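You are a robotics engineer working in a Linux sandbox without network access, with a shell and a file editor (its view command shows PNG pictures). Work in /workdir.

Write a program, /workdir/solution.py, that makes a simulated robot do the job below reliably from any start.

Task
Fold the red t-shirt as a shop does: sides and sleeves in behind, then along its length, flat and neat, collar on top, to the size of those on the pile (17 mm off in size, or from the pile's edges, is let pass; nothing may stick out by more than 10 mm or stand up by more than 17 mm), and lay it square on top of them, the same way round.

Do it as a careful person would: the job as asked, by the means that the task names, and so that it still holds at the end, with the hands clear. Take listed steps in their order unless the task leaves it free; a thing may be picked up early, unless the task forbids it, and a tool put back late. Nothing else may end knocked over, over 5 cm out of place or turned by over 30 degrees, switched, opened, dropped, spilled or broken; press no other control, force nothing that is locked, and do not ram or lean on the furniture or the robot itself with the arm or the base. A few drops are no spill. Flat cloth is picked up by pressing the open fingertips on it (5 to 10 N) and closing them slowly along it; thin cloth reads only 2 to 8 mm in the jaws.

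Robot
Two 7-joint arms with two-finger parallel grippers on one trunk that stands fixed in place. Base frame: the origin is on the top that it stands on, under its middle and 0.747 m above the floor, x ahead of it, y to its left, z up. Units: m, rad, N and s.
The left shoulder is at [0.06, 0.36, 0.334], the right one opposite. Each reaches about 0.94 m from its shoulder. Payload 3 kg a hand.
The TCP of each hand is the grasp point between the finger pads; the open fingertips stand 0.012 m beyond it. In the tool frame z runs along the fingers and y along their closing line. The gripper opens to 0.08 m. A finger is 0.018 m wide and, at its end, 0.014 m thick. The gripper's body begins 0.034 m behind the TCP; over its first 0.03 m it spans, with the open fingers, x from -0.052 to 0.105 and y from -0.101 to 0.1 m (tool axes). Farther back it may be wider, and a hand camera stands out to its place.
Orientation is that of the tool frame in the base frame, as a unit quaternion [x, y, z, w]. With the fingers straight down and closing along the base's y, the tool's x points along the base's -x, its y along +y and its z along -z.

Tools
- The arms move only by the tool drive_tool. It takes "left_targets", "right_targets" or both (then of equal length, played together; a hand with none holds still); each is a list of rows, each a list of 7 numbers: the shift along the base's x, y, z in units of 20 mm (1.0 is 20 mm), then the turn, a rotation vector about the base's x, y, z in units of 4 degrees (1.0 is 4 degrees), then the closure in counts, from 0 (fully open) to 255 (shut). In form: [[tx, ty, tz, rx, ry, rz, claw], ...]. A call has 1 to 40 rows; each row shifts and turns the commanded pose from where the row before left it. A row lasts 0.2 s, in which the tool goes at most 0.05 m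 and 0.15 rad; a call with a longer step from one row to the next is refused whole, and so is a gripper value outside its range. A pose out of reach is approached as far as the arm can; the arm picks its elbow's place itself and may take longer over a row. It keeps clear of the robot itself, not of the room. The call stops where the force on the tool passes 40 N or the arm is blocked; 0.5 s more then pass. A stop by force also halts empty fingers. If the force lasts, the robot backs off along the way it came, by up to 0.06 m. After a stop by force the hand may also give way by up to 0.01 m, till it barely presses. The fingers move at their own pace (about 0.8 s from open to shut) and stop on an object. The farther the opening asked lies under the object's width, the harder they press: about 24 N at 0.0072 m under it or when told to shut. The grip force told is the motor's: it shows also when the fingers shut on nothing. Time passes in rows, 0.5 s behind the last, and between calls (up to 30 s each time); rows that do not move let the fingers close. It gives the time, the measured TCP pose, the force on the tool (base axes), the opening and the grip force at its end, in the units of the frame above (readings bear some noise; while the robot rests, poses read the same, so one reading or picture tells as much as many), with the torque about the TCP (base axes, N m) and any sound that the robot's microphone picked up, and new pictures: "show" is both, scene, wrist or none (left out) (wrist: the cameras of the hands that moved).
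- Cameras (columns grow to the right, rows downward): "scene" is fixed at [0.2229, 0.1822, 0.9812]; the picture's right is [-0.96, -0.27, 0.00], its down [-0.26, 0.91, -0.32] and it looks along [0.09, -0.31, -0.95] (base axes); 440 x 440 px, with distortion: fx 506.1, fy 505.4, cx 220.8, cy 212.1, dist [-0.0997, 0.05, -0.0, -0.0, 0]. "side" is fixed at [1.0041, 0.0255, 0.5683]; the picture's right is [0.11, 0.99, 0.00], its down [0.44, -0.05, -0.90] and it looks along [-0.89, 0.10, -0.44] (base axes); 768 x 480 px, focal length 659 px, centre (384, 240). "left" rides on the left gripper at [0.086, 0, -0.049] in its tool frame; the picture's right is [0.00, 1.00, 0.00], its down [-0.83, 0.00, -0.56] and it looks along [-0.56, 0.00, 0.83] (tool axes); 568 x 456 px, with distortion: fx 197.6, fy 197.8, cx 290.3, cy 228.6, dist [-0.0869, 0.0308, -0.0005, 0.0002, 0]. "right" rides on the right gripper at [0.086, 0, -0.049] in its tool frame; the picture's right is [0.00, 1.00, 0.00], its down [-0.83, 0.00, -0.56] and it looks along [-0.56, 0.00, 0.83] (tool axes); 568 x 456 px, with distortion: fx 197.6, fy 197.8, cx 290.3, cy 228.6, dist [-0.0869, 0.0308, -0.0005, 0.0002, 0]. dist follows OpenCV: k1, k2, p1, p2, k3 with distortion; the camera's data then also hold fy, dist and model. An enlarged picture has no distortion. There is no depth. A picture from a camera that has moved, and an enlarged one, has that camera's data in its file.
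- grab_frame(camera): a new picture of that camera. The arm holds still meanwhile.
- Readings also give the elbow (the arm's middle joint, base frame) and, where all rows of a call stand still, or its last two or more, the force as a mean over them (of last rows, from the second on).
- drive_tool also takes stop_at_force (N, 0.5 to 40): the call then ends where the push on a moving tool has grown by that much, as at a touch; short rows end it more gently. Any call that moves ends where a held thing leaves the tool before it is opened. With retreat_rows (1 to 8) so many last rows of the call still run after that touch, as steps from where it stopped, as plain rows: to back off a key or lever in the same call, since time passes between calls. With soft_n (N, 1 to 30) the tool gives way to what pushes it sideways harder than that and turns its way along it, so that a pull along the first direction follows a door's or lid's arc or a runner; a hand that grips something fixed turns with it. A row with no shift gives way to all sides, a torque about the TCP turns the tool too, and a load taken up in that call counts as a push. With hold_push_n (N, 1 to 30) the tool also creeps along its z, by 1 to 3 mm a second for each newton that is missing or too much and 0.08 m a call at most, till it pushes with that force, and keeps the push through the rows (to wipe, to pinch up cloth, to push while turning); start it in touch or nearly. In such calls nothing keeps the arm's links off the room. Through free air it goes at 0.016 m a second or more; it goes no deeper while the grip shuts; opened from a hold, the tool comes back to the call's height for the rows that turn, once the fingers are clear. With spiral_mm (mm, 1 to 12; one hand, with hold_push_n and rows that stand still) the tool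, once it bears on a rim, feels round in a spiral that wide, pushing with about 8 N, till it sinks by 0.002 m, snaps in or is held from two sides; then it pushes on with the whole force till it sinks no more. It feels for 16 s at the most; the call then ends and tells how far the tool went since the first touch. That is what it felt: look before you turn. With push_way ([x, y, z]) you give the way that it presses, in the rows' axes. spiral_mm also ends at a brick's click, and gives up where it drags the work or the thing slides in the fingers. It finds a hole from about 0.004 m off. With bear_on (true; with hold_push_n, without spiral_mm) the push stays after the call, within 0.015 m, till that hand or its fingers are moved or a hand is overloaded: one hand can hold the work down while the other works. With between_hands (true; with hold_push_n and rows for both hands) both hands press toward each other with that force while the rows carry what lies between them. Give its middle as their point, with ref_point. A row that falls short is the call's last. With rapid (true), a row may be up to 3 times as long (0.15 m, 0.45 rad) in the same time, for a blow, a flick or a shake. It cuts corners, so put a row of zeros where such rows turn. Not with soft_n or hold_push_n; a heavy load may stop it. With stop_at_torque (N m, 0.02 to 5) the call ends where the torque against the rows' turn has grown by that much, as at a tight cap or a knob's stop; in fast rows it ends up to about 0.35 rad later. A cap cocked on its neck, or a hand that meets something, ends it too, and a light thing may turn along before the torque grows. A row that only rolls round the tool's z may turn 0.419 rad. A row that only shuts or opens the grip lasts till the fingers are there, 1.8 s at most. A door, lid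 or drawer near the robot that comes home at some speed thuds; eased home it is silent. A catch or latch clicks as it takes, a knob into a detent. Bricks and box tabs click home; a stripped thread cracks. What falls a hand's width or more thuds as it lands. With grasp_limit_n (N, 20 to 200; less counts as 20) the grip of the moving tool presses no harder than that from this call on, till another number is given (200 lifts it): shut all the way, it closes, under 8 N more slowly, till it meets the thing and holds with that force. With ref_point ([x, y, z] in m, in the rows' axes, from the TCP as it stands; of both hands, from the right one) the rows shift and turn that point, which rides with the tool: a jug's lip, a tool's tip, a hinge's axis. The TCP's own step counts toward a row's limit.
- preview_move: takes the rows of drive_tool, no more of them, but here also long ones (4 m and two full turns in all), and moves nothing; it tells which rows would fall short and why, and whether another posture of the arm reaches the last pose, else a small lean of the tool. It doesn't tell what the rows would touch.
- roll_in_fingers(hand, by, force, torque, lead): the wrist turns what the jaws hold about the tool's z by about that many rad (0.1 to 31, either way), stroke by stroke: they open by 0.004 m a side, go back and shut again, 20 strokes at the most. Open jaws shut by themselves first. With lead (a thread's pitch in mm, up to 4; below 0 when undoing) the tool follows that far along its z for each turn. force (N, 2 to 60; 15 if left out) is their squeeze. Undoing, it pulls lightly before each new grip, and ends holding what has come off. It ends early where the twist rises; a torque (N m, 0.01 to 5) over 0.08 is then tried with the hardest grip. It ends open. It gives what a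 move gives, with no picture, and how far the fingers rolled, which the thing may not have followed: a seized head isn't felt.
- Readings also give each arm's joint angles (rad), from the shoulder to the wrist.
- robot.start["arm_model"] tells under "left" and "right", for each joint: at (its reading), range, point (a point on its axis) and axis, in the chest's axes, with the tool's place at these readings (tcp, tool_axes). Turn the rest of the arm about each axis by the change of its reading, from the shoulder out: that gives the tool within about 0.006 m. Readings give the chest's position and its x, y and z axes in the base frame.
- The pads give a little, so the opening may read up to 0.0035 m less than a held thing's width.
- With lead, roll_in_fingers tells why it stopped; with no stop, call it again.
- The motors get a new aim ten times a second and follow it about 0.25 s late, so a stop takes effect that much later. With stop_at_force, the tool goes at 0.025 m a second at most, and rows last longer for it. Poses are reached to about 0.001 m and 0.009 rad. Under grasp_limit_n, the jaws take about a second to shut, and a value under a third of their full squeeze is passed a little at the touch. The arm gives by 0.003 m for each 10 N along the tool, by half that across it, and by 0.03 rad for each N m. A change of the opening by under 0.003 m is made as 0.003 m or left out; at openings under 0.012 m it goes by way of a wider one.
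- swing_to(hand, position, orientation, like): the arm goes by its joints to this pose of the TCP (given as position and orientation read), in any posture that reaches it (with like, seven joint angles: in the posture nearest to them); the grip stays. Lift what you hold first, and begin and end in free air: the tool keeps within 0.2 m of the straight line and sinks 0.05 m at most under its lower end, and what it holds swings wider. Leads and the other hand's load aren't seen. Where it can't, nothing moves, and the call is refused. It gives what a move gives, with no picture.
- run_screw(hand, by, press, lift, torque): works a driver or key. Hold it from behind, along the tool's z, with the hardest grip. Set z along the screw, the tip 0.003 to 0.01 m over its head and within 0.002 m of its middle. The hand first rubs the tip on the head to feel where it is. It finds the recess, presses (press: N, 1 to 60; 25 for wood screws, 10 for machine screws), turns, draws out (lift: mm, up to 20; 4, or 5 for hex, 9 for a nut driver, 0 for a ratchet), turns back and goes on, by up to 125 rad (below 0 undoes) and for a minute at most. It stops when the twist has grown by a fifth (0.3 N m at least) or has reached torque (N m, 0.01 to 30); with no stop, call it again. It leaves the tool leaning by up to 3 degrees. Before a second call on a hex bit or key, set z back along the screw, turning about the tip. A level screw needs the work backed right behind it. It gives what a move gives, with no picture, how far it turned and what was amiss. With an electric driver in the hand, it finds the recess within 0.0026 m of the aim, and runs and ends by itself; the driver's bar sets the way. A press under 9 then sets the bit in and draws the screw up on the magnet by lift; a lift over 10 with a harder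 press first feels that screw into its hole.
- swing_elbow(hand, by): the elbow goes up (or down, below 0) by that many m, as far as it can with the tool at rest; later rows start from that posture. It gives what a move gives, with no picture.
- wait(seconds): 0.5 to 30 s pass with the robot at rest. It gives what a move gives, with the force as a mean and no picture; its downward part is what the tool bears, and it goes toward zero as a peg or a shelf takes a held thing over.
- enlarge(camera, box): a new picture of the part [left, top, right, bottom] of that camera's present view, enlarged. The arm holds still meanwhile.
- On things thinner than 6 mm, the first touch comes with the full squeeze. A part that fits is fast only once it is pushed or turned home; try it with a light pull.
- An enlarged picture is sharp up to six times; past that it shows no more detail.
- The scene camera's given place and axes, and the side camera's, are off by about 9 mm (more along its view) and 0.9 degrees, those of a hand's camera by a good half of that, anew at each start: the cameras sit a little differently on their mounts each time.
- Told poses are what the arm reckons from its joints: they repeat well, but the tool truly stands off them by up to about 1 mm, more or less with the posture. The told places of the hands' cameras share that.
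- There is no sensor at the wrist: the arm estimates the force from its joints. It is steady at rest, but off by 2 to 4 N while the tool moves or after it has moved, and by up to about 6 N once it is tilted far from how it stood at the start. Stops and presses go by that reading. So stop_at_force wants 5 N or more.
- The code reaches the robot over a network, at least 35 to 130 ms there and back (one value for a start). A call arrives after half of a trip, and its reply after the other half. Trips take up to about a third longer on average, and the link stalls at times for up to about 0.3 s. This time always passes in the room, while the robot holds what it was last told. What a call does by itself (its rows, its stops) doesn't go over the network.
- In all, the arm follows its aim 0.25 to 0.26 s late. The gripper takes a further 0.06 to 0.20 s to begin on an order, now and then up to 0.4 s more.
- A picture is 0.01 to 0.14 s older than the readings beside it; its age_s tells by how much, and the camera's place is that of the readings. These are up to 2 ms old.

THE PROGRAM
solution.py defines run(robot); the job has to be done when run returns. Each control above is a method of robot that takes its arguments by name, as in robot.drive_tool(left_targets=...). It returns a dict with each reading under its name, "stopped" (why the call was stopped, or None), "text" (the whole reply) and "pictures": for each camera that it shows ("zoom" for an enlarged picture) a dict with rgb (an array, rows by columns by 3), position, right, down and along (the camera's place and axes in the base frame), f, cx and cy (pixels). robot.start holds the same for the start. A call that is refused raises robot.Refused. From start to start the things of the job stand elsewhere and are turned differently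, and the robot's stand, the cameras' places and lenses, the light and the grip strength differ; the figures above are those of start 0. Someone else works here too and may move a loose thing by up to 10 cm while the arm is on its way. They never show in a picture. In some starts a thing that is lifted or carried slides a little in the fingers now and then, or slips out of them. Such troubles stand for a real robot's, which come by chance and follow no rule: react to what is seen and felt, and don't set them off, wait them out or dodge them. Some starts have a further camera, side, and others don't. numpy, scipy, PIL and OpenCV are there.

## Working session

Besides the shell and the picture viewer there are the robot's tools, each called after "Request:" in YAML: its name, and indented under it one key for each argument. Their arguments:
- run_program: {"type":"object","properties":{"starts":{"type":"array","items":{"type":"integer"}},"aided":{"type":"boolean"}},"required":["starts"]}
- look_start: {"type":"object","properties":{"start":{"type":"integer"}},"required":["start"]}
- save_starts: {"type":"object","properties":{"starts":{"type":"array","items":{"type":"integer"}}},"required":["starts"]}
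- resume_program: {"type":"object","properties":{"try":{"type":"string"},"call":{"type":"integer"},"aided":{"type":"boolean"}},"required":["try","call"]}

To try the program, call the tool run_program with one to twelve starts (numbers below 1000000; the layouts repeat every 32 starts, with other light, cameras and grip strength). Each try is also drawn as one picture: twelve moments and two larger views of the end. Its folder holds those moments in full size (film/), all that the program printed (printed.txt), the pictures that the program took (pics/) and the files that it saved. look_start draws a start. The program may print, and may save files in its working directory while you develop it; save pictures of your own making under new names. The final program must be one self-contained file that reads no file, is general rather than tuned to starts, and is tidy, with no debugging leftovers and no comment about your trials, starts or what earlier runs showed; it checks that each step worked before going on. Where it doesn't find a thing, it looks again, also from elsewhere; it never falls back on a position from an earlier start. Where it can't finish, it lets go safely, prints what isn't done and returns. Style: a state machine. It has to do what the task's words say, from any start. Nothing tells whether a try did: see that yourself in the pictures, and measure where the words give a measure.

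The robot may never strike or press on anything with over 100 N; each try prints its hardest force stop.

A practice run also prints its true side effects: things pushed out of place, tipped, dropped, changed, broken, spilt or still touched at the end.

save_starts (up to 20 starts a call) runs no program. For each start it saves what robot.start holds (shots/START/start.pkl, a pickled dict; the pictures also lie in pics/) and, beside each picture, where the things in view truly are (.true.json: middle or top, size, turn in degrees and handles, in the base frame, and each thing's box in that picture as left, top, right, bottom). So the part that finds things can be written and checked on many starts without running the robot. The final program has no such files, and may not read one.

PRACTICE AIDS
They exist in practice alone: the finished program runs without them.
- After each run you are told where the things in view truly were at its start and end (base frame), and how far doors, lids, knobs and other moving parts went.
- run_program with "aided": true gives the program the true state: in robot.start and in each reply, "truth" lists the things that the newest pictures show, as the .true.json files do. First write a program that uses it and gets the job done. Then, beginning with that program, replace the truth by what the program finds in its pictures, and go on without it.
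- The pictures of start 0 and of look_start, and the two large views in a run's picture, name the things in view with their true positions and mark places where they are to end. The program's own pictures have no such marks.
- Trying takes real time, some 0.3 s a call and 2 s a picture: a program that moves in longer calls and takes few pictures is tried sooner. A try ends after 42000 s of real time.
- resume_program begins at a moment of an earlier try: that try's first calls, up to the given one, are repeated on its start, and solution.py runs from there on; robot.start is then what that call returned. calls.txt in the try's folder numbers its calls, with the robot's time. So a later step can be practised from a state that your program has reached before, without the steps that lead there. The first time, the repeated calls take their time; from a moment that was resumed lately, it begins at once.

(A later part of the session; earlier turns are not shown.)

View /workdir/v/a.png

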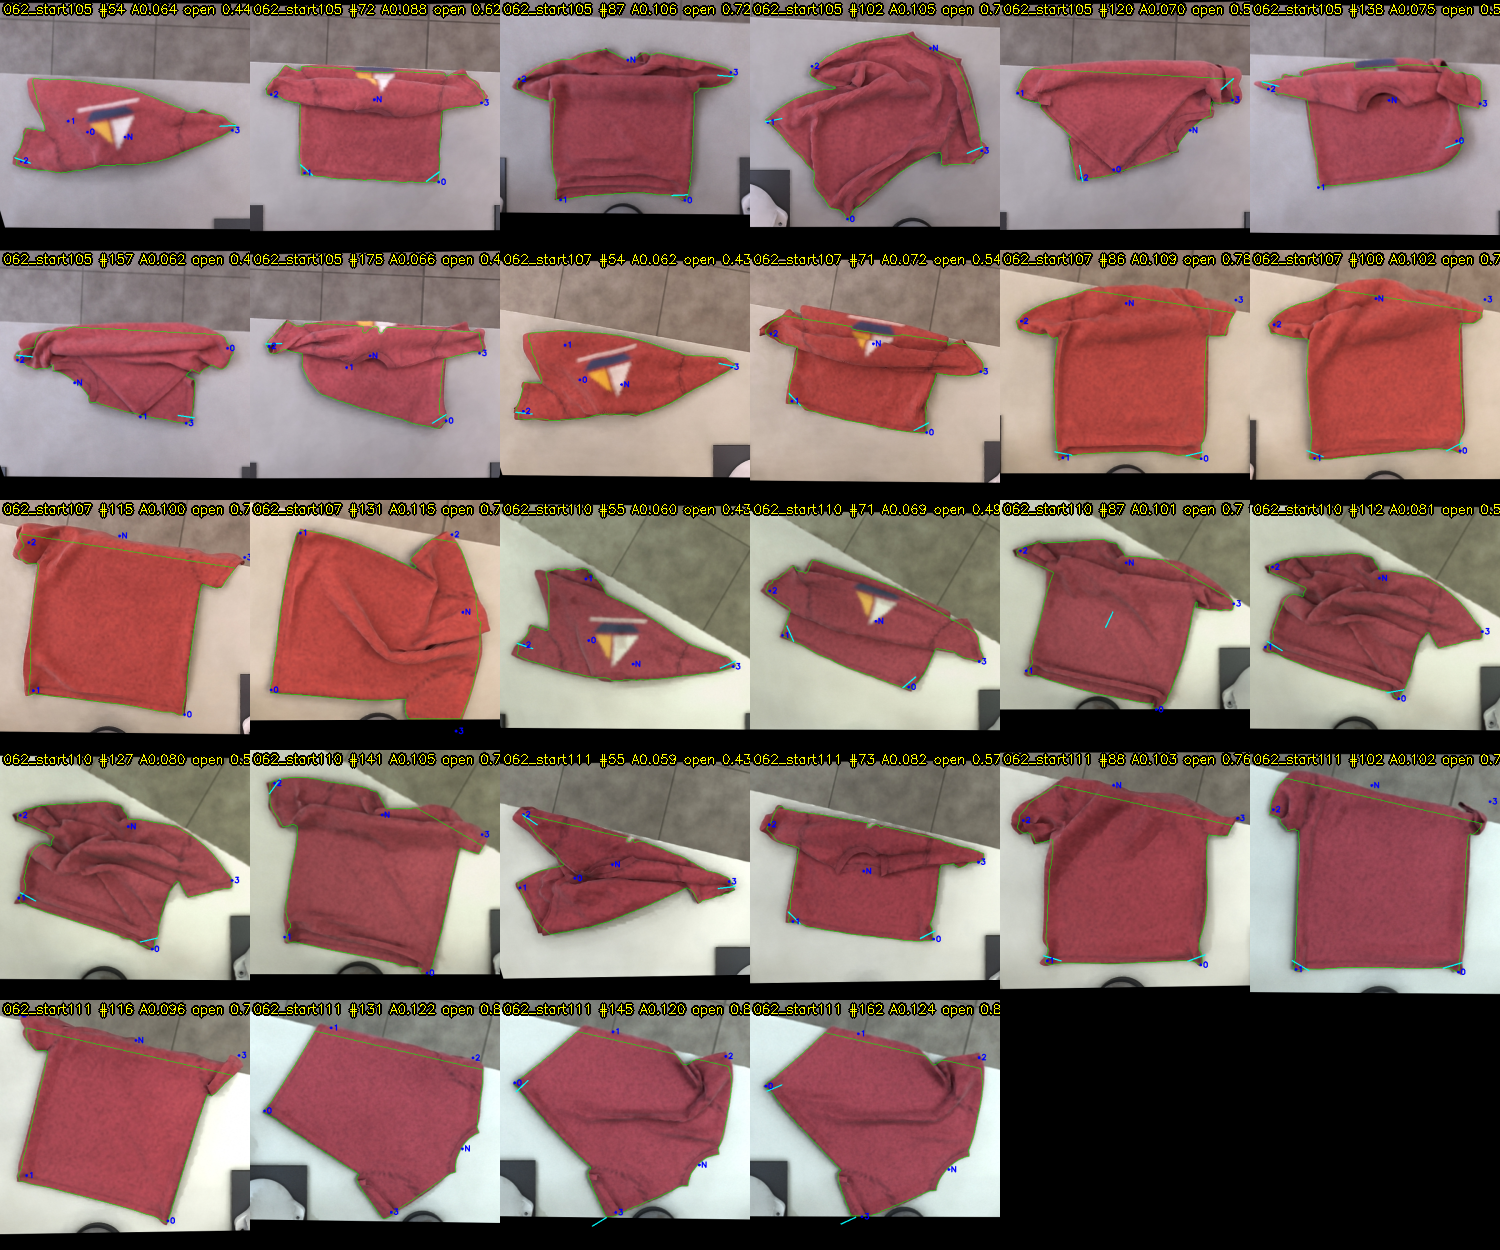

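```bash
mkdir -p /tmp/w; cd /workdir/dev; wc -l m*.py; cat m00_head.py m10_motion.py
```

```text
    64 m00_head.py
   446 m10_motion.py
   109 m20_camera.py
   296 m30_sight.py
   440 m40_hands.py
   599 m50_job.py
    12 map1.py
    10 mk.py
    13 mkl.py
  1989 total
import copy
import itertools
import math

import cv2
import numpy as np
from scipy import ndimage, optimize
from scipy.spatial.transform import Rotation

HANDS = ("left", "right")
OTHER = {"left": "right", "right": "left"}
SIDE = {"left": 1.0, "right": -1.0}
UP = np.array([0.0, 0.0, 1.0])
SHUT = 255


class Trouble(Exception):
    """A step did not work out; the message says what is amiss."""


class NoWay(Trouble):
    """A planned move is out of reach or not clear."""


class Lost(Trouble):
    """The t-shirt is not where the hands look for it."""


class Untidy(Trouble):
    """The folds came out so badly that the t-shirt has to be spread out again."""


def unit(v):
    v = np.asarray(v, float)
    return v / max(np.linalg.norm(v), 1e-9)


def norm(v):
    return float(np.linalg.norm(v))


def perp(v):
    return np.array([-v[1], v[0]])


def heading(v):
    return math.degrees(math.atan2(v[1], v[0]))


def direction(degrees):
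    return np.array([math.cos(math.radians(degrees)), math.sin(math.radians(degrees))])


def wrap(degrees):
    return (degrees + 180.0) % 360.0 - 180.0


def at(xy, z):
    return np.array([xy[0], xy[1], z], float)


def claw_for(opening):
    return max(0, round(SHUT * (1.0 - opening / 0.08)))



# ----------------------------------------------------------------------------------------------
# Arms: kinematics, clearance and motion
#
# A pose is six numbers: the place of the fingertips, then yaw, pitch and roll in degrees. With all
# angles zero the fingers point down and close along y, and the camera is on the side of the robot.
# Pitch tips the wrist away from the camera, roll tips it along the closing line.
# ----------------------------------------------------------------------------------------------

FINGER_END = 0.012
FINGERS_DOWN = np.diag([-1.0, 1.0, -1.0])
# Balls round the wrist, gripper, camera and fingers, in the tool frame: x, y, z, radius.
HAND_BALLS = np.array([
    [0, 0, -0.235, 0.055], [0, 0, -0.185, 0.055], [0, 0, -0.13, 0.062],
    [0, 0.07, -0.068, 0.038], [0, -0.07, -0.068, 0.038], [0, 0.025, -0.068, 0.038],
    [0, -0.025, -0.068, 0.038], [-0.032, 0, -0.066, 0.026], [0.05, 0, -0.08, 0.025],
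    [0.086, 0, -0.058, 0.025], [0, 0.03, -0.015, 0.024], [0, -0.03, -0.015, 0.024]])
# The lowest corners of the gripper's body and camera, in the tool frame.
HAND_CORNERS = np.array([[x, side * y, -0.034] for side in (1, -1)
                         for x, y in ((-0.052, 0.02), (-0.025, 0.1), (0.025, 0.1), (0.105, 0.025))])
LINK_RADII = np.array([0.085, 0.075, 0.07, 0.07, 0.07, 0.068, 0.068, 0.068, 0.065] + [0.052] * 6)
BALL_RADII = np.concatenate([LINK_RADII, HAND_BALLS[:, 3]])
BALL_LINKS = [0, 0, 0, 0, 1, 1, 2, 2, 3] + [4] * 6 + [6] * len(HAND_BALLS)
COLUMN, MOVING, HAND = slice(0, 4), slice(4, None), slice(len(LINK_RADII), None)
# The camera mast on the robot's stand, as balls: x, y, z, radius.
MAST_BALLS = np.array([[0, 0, 0.03, 0.06], [0.03, 0, 0.09, 0.04]]
                      + [[-0.02 - 0.1 * z, 0, z, 0.04] for z in np.arange(0.12, 0.95, 0.07)])


def rotation(poses):
    """Orientation matrices of poses."""
    angles = np.asarray(poses)[..., 3:] * [1, 1, -1]
    matrices = Rotation.from_euler("ZYX", angles.reshape(-1, 3), degrees=True).as_matrix() @ FINGERS_DOWN
    return matrices.reshape(angles.shape[:-1] + (3, 3))


def ball_gap(a, radii_a, b, radii_b):
    """Least gap between two sets of balls; leading axes are kept."""
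    square = (a * a).sum(-1)[..., :, None] + (b * b).sum(-1)[..., None, :] - 2 * a @ np.swapaxes(b, -1, -2)
    return (np.sqrt(np.maximum(square, 0)) - radii_a[:, None] - radii_b).min(axis=(-1, -2))


class Arm:
    """Kinematics of one arm, from the model that the robot tells. Works on many postures at once."""

    def __init__(self, model, chest):
        self.zero = np.array(model["at"])
        self.limits = np.array(model["range"])
        self.limits[3, 0] = 0.75  # a stretched elbow counts as the joint's end
        points, axes = np.array(model["point"]) + chest, np.array([unit(a) for a in model["axis"]])
        self.foot, self.sense = points[0, :2], np.sign(axes[0, 2])
        self.joints = np.stack([np.c_[points, np.ones(7)], np.c_[axes, np.zeros(7)]], -1)
        self.twists = np.zeros((7, 4, 4))
        self.twists[:, :3, :3] = np.cross(np.eye(3), axes[:, None])
        self.twists[:, :3, 3] = np.cross(points, axes)
        self.squares = self.twists @ self.twists
        self.tool = np.eye(4)
        self.tool[:3, :3] = Rotation.from_matrix(np.array(model["tool_axes"]).T).as_matrix()
        self.tool[:3, 3] = np.array(model["tcp"]) + chest
        shoulder, elbow, wrist = points[1], points[3], points[4]
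        fore = axes[4] * np.sign(axes[4] @ (wrist - elbow))
        balls = [at(shoulder, 0.08), at(shoulder, 0.2), shoulder + 0.055 * axes[1], shoulder - 0.055 * axes[1],
                 (shoulder + points[2]) / 2, 0.8 * points[2] + 0.2 * shoulder,
                 elbow + 0.045 * axes[3], elbow - 0.045 * axes[3], wrist - 0.27 * fore]
        balls += [wrist - back * fore + side * wide * axes[5]
                  for back, wide in ((0.17, 0.05), (0.085, 0.065), (0.0, 0.065)) for side in (1, -1)]
        balls += list(self.tool[:3, 3] + HAND_BALLS[:, :3] @ self.tool[:3, :3].T)
        self.ball_points = np.c_[balls, np.ones(len(balls))][..., None]

    def frames(self, q):
        turned = (q - self.zero)[..., None, None]
        frames = np.eye(4) + np.sin(turned) * self.twists + (1 - np.cos(turned)) * self.squares
        for i in range(1, 7):
            frames[..., i, :, :] = frames[..., i - 1, :, :] @ frames[..., i, :, :]
        return frames

    def balls(self, q):
        return (self.frames(q)[..., BALL_LINKS, :3, :] @ self.ball_points)[..., 0]

    def slack(self, q):
        """How far each joint is from its nearer end, and the arm from having shoulder and wrist straight at once."""
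        bent = 0.6 * np.hypot(q[..., 1:2], q[..., 5:6]) + 0.04
        return np.concatenate([np.minimum(q - self.limits[:, 0], self.limits[:, 1] - q), bent], -1)

    def follow(self, q, paths, rounds):
        """Joint angles along paths of poses, reached by the least joint motion as the robot does it."""
        rots = rotation(paths)
        places = paths[..., :3] - FINGER_END * rots[..., 2]
        q = np.tile(q, (len(paths), 1))
        joints, misses = np.empty(paths.shape[:2] + (7,)), np.empty(paths.shape[:2])
        for step in range(paths.shape[1]):
            for _ in range(rounds):
                frames = self.frames(q)
                tool = frames[:, 6] @ self.tool
                spin = rots[:, step] @ np.swapaxes(tool[:, :3, :3], 1, 2)
                error = np.concatenate([places[:, step] - tool[:, :3, 3],
                                        (spin[:, [2, 0, 1], [1, 2, 0]] - spin[:, [1, 2, 0], [2, 0, 1]]) / 2], 1)
                lines = frames[:, :, :3] @ self.joints
                lever, axes = tool[:, None, :3, 3] - lines[..., 0], lines[..., 1]
                jacobian = np.concatenate([axes[..., [1, 2, 0]] * lever[..., [2, 0, 1]]
                                           - axes[..., [2, 0, 1]] * lever[..., [1, 2, 0]], axes], 2)
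                pull = np.linalg.solve(np.swapaxes(jacobian, 1, 2) @ jacobian + 1e-4 * np.eye(6), error[..., None])
                q = q + np.clip((jacobian @ pull)[..., 0], -0.6, 0.6)
            joints[:, step], misses[:, step] = q, np.linalg.norm(error, axis=1)
        return joints, misses

    def posture(self, pose, swivel=0.0):
        """Easy joint angles for a pose, with the elbow swung aside by about so many rad."""
        bearing = heading(pose[:2] - self.foot)
        roll = self.limits[6].mean() + math.radians(
            wrap(self.sense * (bearing - pose[3]) - math.degrees(self.limits[6].mean())))
        seed = np.array([self.sense * math.radians(bearing) - 0.9 * swivel, 0.3, swivel, 2.2, 0.0, 1.0, roll])
        return self.follow(seed, pose[None, None], 12)[0][0, 0]


class Way:
    """A waypoint of one hand.

    Without a place the hand stays where it is. Without a yaw it keeps the one it has, plus spin.
    give tells by how many degrees yaw, pitch and roll may depart from these wishes at little cost;
    with give=None the whole orientation stays as it was, but for spin. lean tips the wrist along
    the base's x and y by so many degrees, whatever the yaw.
    """

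    def __init__(self, tip=None, yaw=None, pitch=0.0, roll=0.0, give=None, spin=0.0, lean=(0.0, 0.0),
                 claw=None, rows=1, speed=0.24):
        self.tip, self.yaw, self.pitch, self.roll, self.give = tip, yaw, pitch, roll, give
        self.spin, self.lean, self.claw, self.rows, self.speed = spin, lean, claw, rows, speed


EXACT, FREE = (0, 0, 0), (60, 40, 30)
# First guesses of the search for orientations: shares of the give in yaw, pitch and roll of both hands.
SCATTER = np.random.default_rng(0).normal(0.0, 0.5, (48, 6))


def rest_place(hand):
    return np.array([0.42, 0.2 * SIDE[hand], 0.36])


class Stance:
    """What a hand is told, and the joint angles that go with it."""

    def __init__(self, pose, claw, q):
        self.pose, self.claw, self.q = pose, claw, q


class Plan:
    """The chosen one of several moves: its number, cost and waypoints, and the stances at the first of them."""

    def __init__(self, index, cost, ways, first):
        self.index, self.cost, self.ways, self.first = index, cost, ways, first


class Body:
    """Moves the hands along waypoints, choosing their orientations so that the arms reach and keep clear."""

    def __init__(self, robot):
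        self.robot = robot
        chest = np.array(robot.start["chest position"])
        self.arms = {h: Arm(robot.start["arm_model"][h], chest) for h in HANDS}
        self.walls = [(np.array([-1.0, 0.0]), 0.2)]
        self.table = 0.0
        self.pile = None
        self.last = robot.start
        self.now = {h: Stance(np.zeros(6), 0 if self.opening(h) > 0.02 else SHUT, None) for h in HANDS}
        self.take_reading(robot.start, HANDS)

    def opening(self, hand):
        return self.last[hand + "_opening"]

    def measured(self, hand):
        """The pose that the hand has, as against the one it is told."""
        matrix = Rotation.from_quat(self.last[hand + "_orientation"]).as_matrix()
        yaw, pitch, roll = Rotation.from_matrix(matrix @ FINGERS_DOWN).as_euler("ZYX", degrees=True)
        return np.r_[self.last[hand + "_position"] + FINGER_END * matrix[:, 2], yaw, pitch, -roll]

    def tip(self, hand):
        return self.measured(hand)[:3]

    def take_reading(self, reply, reset=()):
        self.last = reply
        for hand, old in self.now.items():
            pose = old.pose
            if hand in reset:
                pose = self.measured(hand)
                pose[3] = old.pose[3] + wrap(pose[3] - old.pose[3])
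            self.now[hand] = Stance(pose, old.claw, np.array(reply[hand + "_joint angles"]))

    def room(self, balls):
        """The gaps from an arm's balls to the walls, to the mast and from its hand to its own column."""
        moving, radii = balls[..., MOVING, :], BALL_RADII[MOVING]
        gaps = [(far - moving[..., :2] @ normal - radii).min(-1) for normal, far in self.walls]
        gaps.append(ball_gap(moving, radii, MAST_BALLS[:, :3], MAST_BALLS[:, 3]))
        gaps.append(ball_gap(balls[..., HAND, :], BALL_RADII[HAND], balls[..., COLUMN, :], BALL_RADII[COLUMN]))
        return np.stack(gaps, -1)

    def margins(self, paths, start, rounds):
        """Follows paths on the model. Gives the joint angles and, for each step, what is left to each limit."""
        joints, balls, left = {}, {}, {}
        for hand, arm in self.arms.items():
            if hand not in paths:
                balls[hand] = arm.balls(start[hand].q)
                continue
            q, misses = arm.follow(start[hand].q, paths[hand], rounds)
            joints[hand], balls[hand] = q, arm.balls(q)
            corners = paths[hand][..., None, :3] + (HAND_CORNERS - FINGER_END * UP) @ np.swapaxes(
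                rotation(paths[hand]), -1, -2)
            floor = corners[..., 2] - np.minimum(self.table, paths[hand][..., 2:3])
            if self.pile is not None:
                floor = np.minimum(floor, self.pile.distance(corners))
            left.update({(hand, "reach"): arm.slack(q), (hand, "aim"): -misses[..., None],
                         (hand, "room"): self.room(balls[hand]), (hand, "floor"): floor})
        left["other", "room"] = ball_gap(balls["left"], BALL_RADII, balls["right"], BALL_RADII)[..., None]
        return joints, left

    def keys(self, hand, pose, ways):
        """The wished poses from this one on, and for each open choice how it changes them."""
        poses, choices = [pose], []
        for i, way in enumerate(ways, 1):
            pose = pose.copy()
            pose[:3] = pose[:3] if way.tip is None else way.tip
            pose[3] = (pose[3] if way.yaw is None else way.yaw) + way.spin
            if way.give is not None:
                outward = pose[:2] - self.arms[hand].foot
                lean = np.interp(norm(outward), [0.15, 0.22, 0.32, 0.45, 0.7, 0.8, 0.9], [40, 28, 14, 0, 0, -15, -45])
                easy = lean * direction(heading(outward) - pose[3]) * (np.array(way.give[1:]) >= 20)
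                pose[4:] = easy + [way.pitch, way.roll] + norm(way.lean) * direction(heading(way.lean) - pose[3])
                for column, give in enumerate(way.give, 3):
                    if give:
                        effect = np.zeros((len(ways) + 1, 6))
                        for j in range(i, len(ways) + 1):
                            later = ways[j - 1]
                            if j > i and (later.yaw is not None if column == 3 else later.give is not None):
                                break
                            effect[j, column] = give
                        choices.append((column - 3, effect))
            poses.append(pose)
        return np.array(poses), choices

    @staticmethod
    def blend(counts):
        """The matrix that spreads key poses evenly over so many steps each."""
        marks = np.concatenate([i + np.arange(1, n + 1) / n for i, n in enumerate(counts)])
        return np.maximum(0, 1 - np.abs(marks[:, None] - np.arange(len(counts) + 1)))

    @staticmethod
    def evened(ways):
        length = max(len(w) for w in ways.values())
        return {h: list(w) + [Way()] * (length - len(w)) for h, w in ways.items()}

    def arrange(self, ways, start=None, rounds=7):
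        """Settles the open orientations. Gives the cost and waypoints with nothing left open."""
        start, ways = start or self.now, self.evened(ways)
        keys, effects = {}, []
        for hand in ways:
            keys[hand], choices = self.keys(hand, start[hand].pose, ways[hand])
            effects += [(hand, *choice) for choice in choices]
        count = len(effects)
        basis = {h: np.array([e * (owner == h) for owner, _, e in effects]).reshape(count, *keys[h].shape) for h in ways}
        steps = np.max([np.maximum(np.linalg.norm(np.diff(k[:, :3], axis=0), axis=1) / 0.07,
                                   np.abs(np.diff(k[:, 3:], axis=0)).max(axis=1) / 25) for k in keys.values()], axis=0)
        opened = np.any([[bool(w.give and any(w.give)) for w in ways[h]] for h in ways], axis=0)
        blend = self.blend(np.maximum(np.ceil(steps), 1 + opened).astype(int))
        wanted = {"reach": (0.18, 0.06), "aim": (-0.02, 0.01), "room": (0.035, 0.012), "floor": (0.014, 0.005)}

        def strains(x):
            paths = {h: blend @ (keys[h] + np.tensordot(x, basis[h], 1)) for h in ways}
            joints, left = self.margins(paths, start, 2)
            parts = [np.maximum(0, wanted[kind][0] - value) / wanted[kind][1] for (_, kind), value in left.items()]
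            for hand, q in joints.items():
                parts += [np.diff(q, axis=1) / 1.2, q[:, -1:, 2] / 1.5]
            return np.concatenate([x] + [p.reshape(len(x), -1) for p in parts], axis=1)

        x = np.zeros(count)
        cost = float((strains(x[None]) ** 2).sum())
        if cost > 12 and count:
            groups = [3 * HANDS.index(hand) + column for hand, column, _ in effects]
            trials = np.vstack([x, SCATTER[:, groups]])
            costs = (strains(trials) ** 2).sum(axis=1)
            x, cost = trials[costs.argmin()], float(costs.min())
        for _ in range(rounds if count and cost > 1 else 0):
            probe = strains(x + np.vstack([np.zeros(count), 0.02 * np.eye(count)]))
            slope = (probe[1:] - probe[0]) / 0.02
            trials = np.array([x - np.linalg.solve(slope @ slope.T + damping * np.eye(count), slope @ probe[0])
                               for damping in (0.0, 1.0, 4.0, 16.0, 64.0, 256.0, 2000.0, 20000.0)])
            costs = (strains(trials) ** 2).sum(axis=1)
            gain = cost - costs.min()
            if gain > 0:
                x, cost = trials[costs.argmin()], float(costs.min())
            if gain < 0.05 + 0.01 * cost:
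                break
        settled = {}
        for hand in ways:
            poses = (keys[hand] + np.tensordot(x, basis[hand], 1))[1:]
            settled[hand] = [Way(p[:3], *p[3:], EXACT, claw=w.claw, rows=w.rows, speed=w.speed)
                             for p, w in zip(poses, ways[hand])]
        return cost, settled

    def rows(self, ways, start=None, strict=False):
        """One stance for each row of the move, checked on the model. Raises NoWay.

        Unless strict, a limit that is passed already at the start may stay so.
        """
        start, ways = start or self.now, self.evened(ways)
        keys = {h: self.keys(h, start[h].pose, w)[0] for h, w in ways.items()}
        counts = np.max([[max(way.rows, norm(step[:3]) / (0.2 * way.speed), norm(step[3:]) / 8.0) - 1e-6
                          for way, step in zip(ways[h], np.diff(keys[h], axis=0))] for h in ways], axis=0)
        counts = np.ceil(counts).astype(int)
        paths = {h: np.vstack([k[:1], self.blend(counts) @ k])[None] for h, k in keys.items()}
        joints, left = self.margins(paths, start, 3 if strict else 7)
        least = {"reach": (0.03, 0.01), "aim": (-0.006, 0.0), "room": (0.008, 0.002), "floor": (0.002, 0.002)}
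        for (hand, kind), value in left.items():
            bound, play = least[kind]
            short = (value[0] < (bound if strict else np.minimum(bound, value[0, 0] - play))).any(axis=1)
            if short.any():
                place = paths.get(hand, next(iter(paths.values())))[0, short.argmax(), :3]
                raise NoWay(f"not enough {kind} for the {hand} arm near {np.round(place, 2)}")
        stances = {}
        for hand in ways:
            claw, claws = start[hand].claw, []
            for way, n in zip(ways[hand], counts):
                claw = claw if way.claw is None else way.claw
                claws += [claw] * n
            stances[hand] = [Stance(*s) for s in zip(paths[hand][0, 1:], claws, joints[hand][0, 1:])]
        return stances

    def foresee(self, ways, start=None):
        """The stances of both hands after these waypoints. Raises NoWay."""
        start = start or self.now
        stances = self.rows(ways, start)
        return {h: stances[h][-1] if h in stances else start[h] for h in HANDS}

    def plan(self, options, enough=14.0):
        """The easiest of several moves that begin with the hands empty, from any posture. Raises NoWay."""
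        best, why = None, NoWay("there is no move to choose from")
        for swivel in (0.0, 0.5, -0.5):
            for index, ways in enumerate(options):
                start = dict(self.now)
                for hand, (first, *_) in ways.items():
                    pose = self.keys(hand, start[hand].pose, [first])[0][1]
                    start[hand] = Stance(pose, start[hand].claw, self.arms[hand].posture(pose, swivel))
                cost, settled = self.arrange(ways, start)
                if best is None or cost < best.cost:
                    try:
                        start = self.foresee({h: w[:1] for h, w in settled.items()}, start)
                        self.rows(settled, start, strict=True)
                    except NoWay as refusal:
                        why = refusal
                        continue
                    best = Plan(index, cost, settled, {h: start[h] for h in ways})
                    if cost < enough:
                        return best
            if best is not None and best.cost < 4 * enough:
                break
        if best is None:
            raise why
        return best

    def swing_room(self, stances, order):
        """The least clearance while the arms swing by their joints to these stances, one after the other."""
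        now, gaps = dict(self.now), []
        for hand in order:
            balls = self.arms[hand].balls(np.linspace(now[hand].q, stances[hand].q, 14)[1:])
            others = self.arms[OTHER[hand]].balls(now[OTHER[hand]].q)
            gaps += [self.room(balls).min(), ball_gap(balls, BALL_RADII, others, BALL_RADII).min(),
                     (balls[:, HAND, 2] - BALL_RADII[HAND]).min() - self.table - 0.05]
            if self.pile is not None:
                gaps.append((self.pile.distance(balls[:, HAND]) - BALL_RADII[HAND]).min())
            now[hand] = stances[hand]
        return min(gaps)

    def swing_route(self, first):
        """Stances from which the hands can go straight to these, and the order to swing there in; None if there are none."""
        middle = np.mean([stance.pose[:3] for stance in first.values()], axis=0)
        for apart, back, up in ((0, 0, 0), (0.05, 0, 0.12), (0.12, 0, 0.2), (0.1, 0.5, 0.1), (0, 1, 0), (0.1, 1, 0.1)):
            ways = {h: [Way((1 - back) * s.pose[:3] + back * rest_place(h) + apart * unit(s.pose[:3] - middle) + up * UP)]
                    for h, s in first.items()}
            try:
                stances = self.foresee(ways, {**self.now, **first})
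            except NoWay:
                continue
            order = max(itertools.permutations(first), key=lambda hands: self.swing_room(stances, hands))
            if self.swing_room(stances, order) > 0.003:
                return stances, order
        return None

    def begin(self, plan):
        """Takes the hands to a plan's first waypoints: straight where that leaves the arms at ease, else by swings."""
        for hand, stance in plan.first.items():
            self.now[hand].pose[3] += 360 * round((stance.pose[3] - self.now[hand].pose[3]) / 360)
        route, first = self.swing_route(plan.first), {h: w[:1] for h, w in plan.ways.items()}
        try:
            self.rows(plan.ways)
            if route is None or self.arrange(plan.ways)[0] < 1.3 * plan.cost + 8:
                return self.move(first)
        except NoWay:
            if route is None:
                raise
        stopped = self.swing(*route)
        arrived = all(norm(self.now[h].pose[:3] - w[0].tip) < 0.005 for h, w in first.items())
        return stopped if stopped or arrived else self.move(first)

    def swing(self, stances, order):
        for hand in order:
            pose, matrix = stances[hand].pose, rotation(stances[hand].pose)
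            try:
                reply = self.robot.swing_to(hand=hand, position=(pose[:3] - FINGER_END * matrix[:, 2]).tolist(),
                                            orientation=Rotation.from_matrix(matrix).as_quat().tolist(),
                                            like=stances[hand].q.tolist())
            except self.robot.Refused as refusal:
                raise NoWay(f"the {hand} arm can't swing there") from refusal
            self.now[hand].pose = pose.copy()
            self.take_reading(reply, (hand,))
            if reply["stopped"]:
                return reply["stopped"]
        return None

    def move(self, ways, **options):
        """Drives the hands along the waypoints. Gives the reason where the move was stopped, else None."""
        if any(w.give and any(w.give) for hand in ways for w in ways[hand]):
            ways = self.arrange(ways)[1]
        stances = self.rows(ways)
        length = len(next(iter(stances.values())))
        for first in range(0, length, 40):
            call = {k: v for k, v in options.items() if k != "show" or first + 40 >= length}
            for hand in ways:
                part = [self.now[hand]] + stances[hand][first:first + 40]
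                poses = np.array([s.pose for s in part])
                rots = rotation(poses)
                shifts = np.diff(poses[:, :3] - FINGER_END * rots[..., 2], axis=0)
                spins = Rotation.from_matrix(rots[1:] @ np.swapaxes(rots[:-1], 1, 2)).as_rotvec()
                if np.linalg.norm(shifts, axis=1).max() > 0.0499 or np.linalg.norm(spins, axis=1).max() > 0.149:
                    call["rapid"] = True
                call[hand + "_targets"] = [[*map(float, shift / 0.02), *map(float, np.degrees(spin) / 4), int(s.claw)]
                                           for shift, spin, s in zip(shifts, spins, part[1:])]
                self.now[hand] = part[-1]
            reply = self.robot.drive_tool(**call)
            unsure = reply["stopped"] or "hold_push_n" in options or "out of reach" in reply["text"]
            self.take_reading(reply, tuple(ways) if unsure else ())
            if reply["stopped"]:
                return reply["stopped"]
        return None

    def wait(self, seconds):
        self.take_reading(self.robot.wait(seconds=seconds))
```

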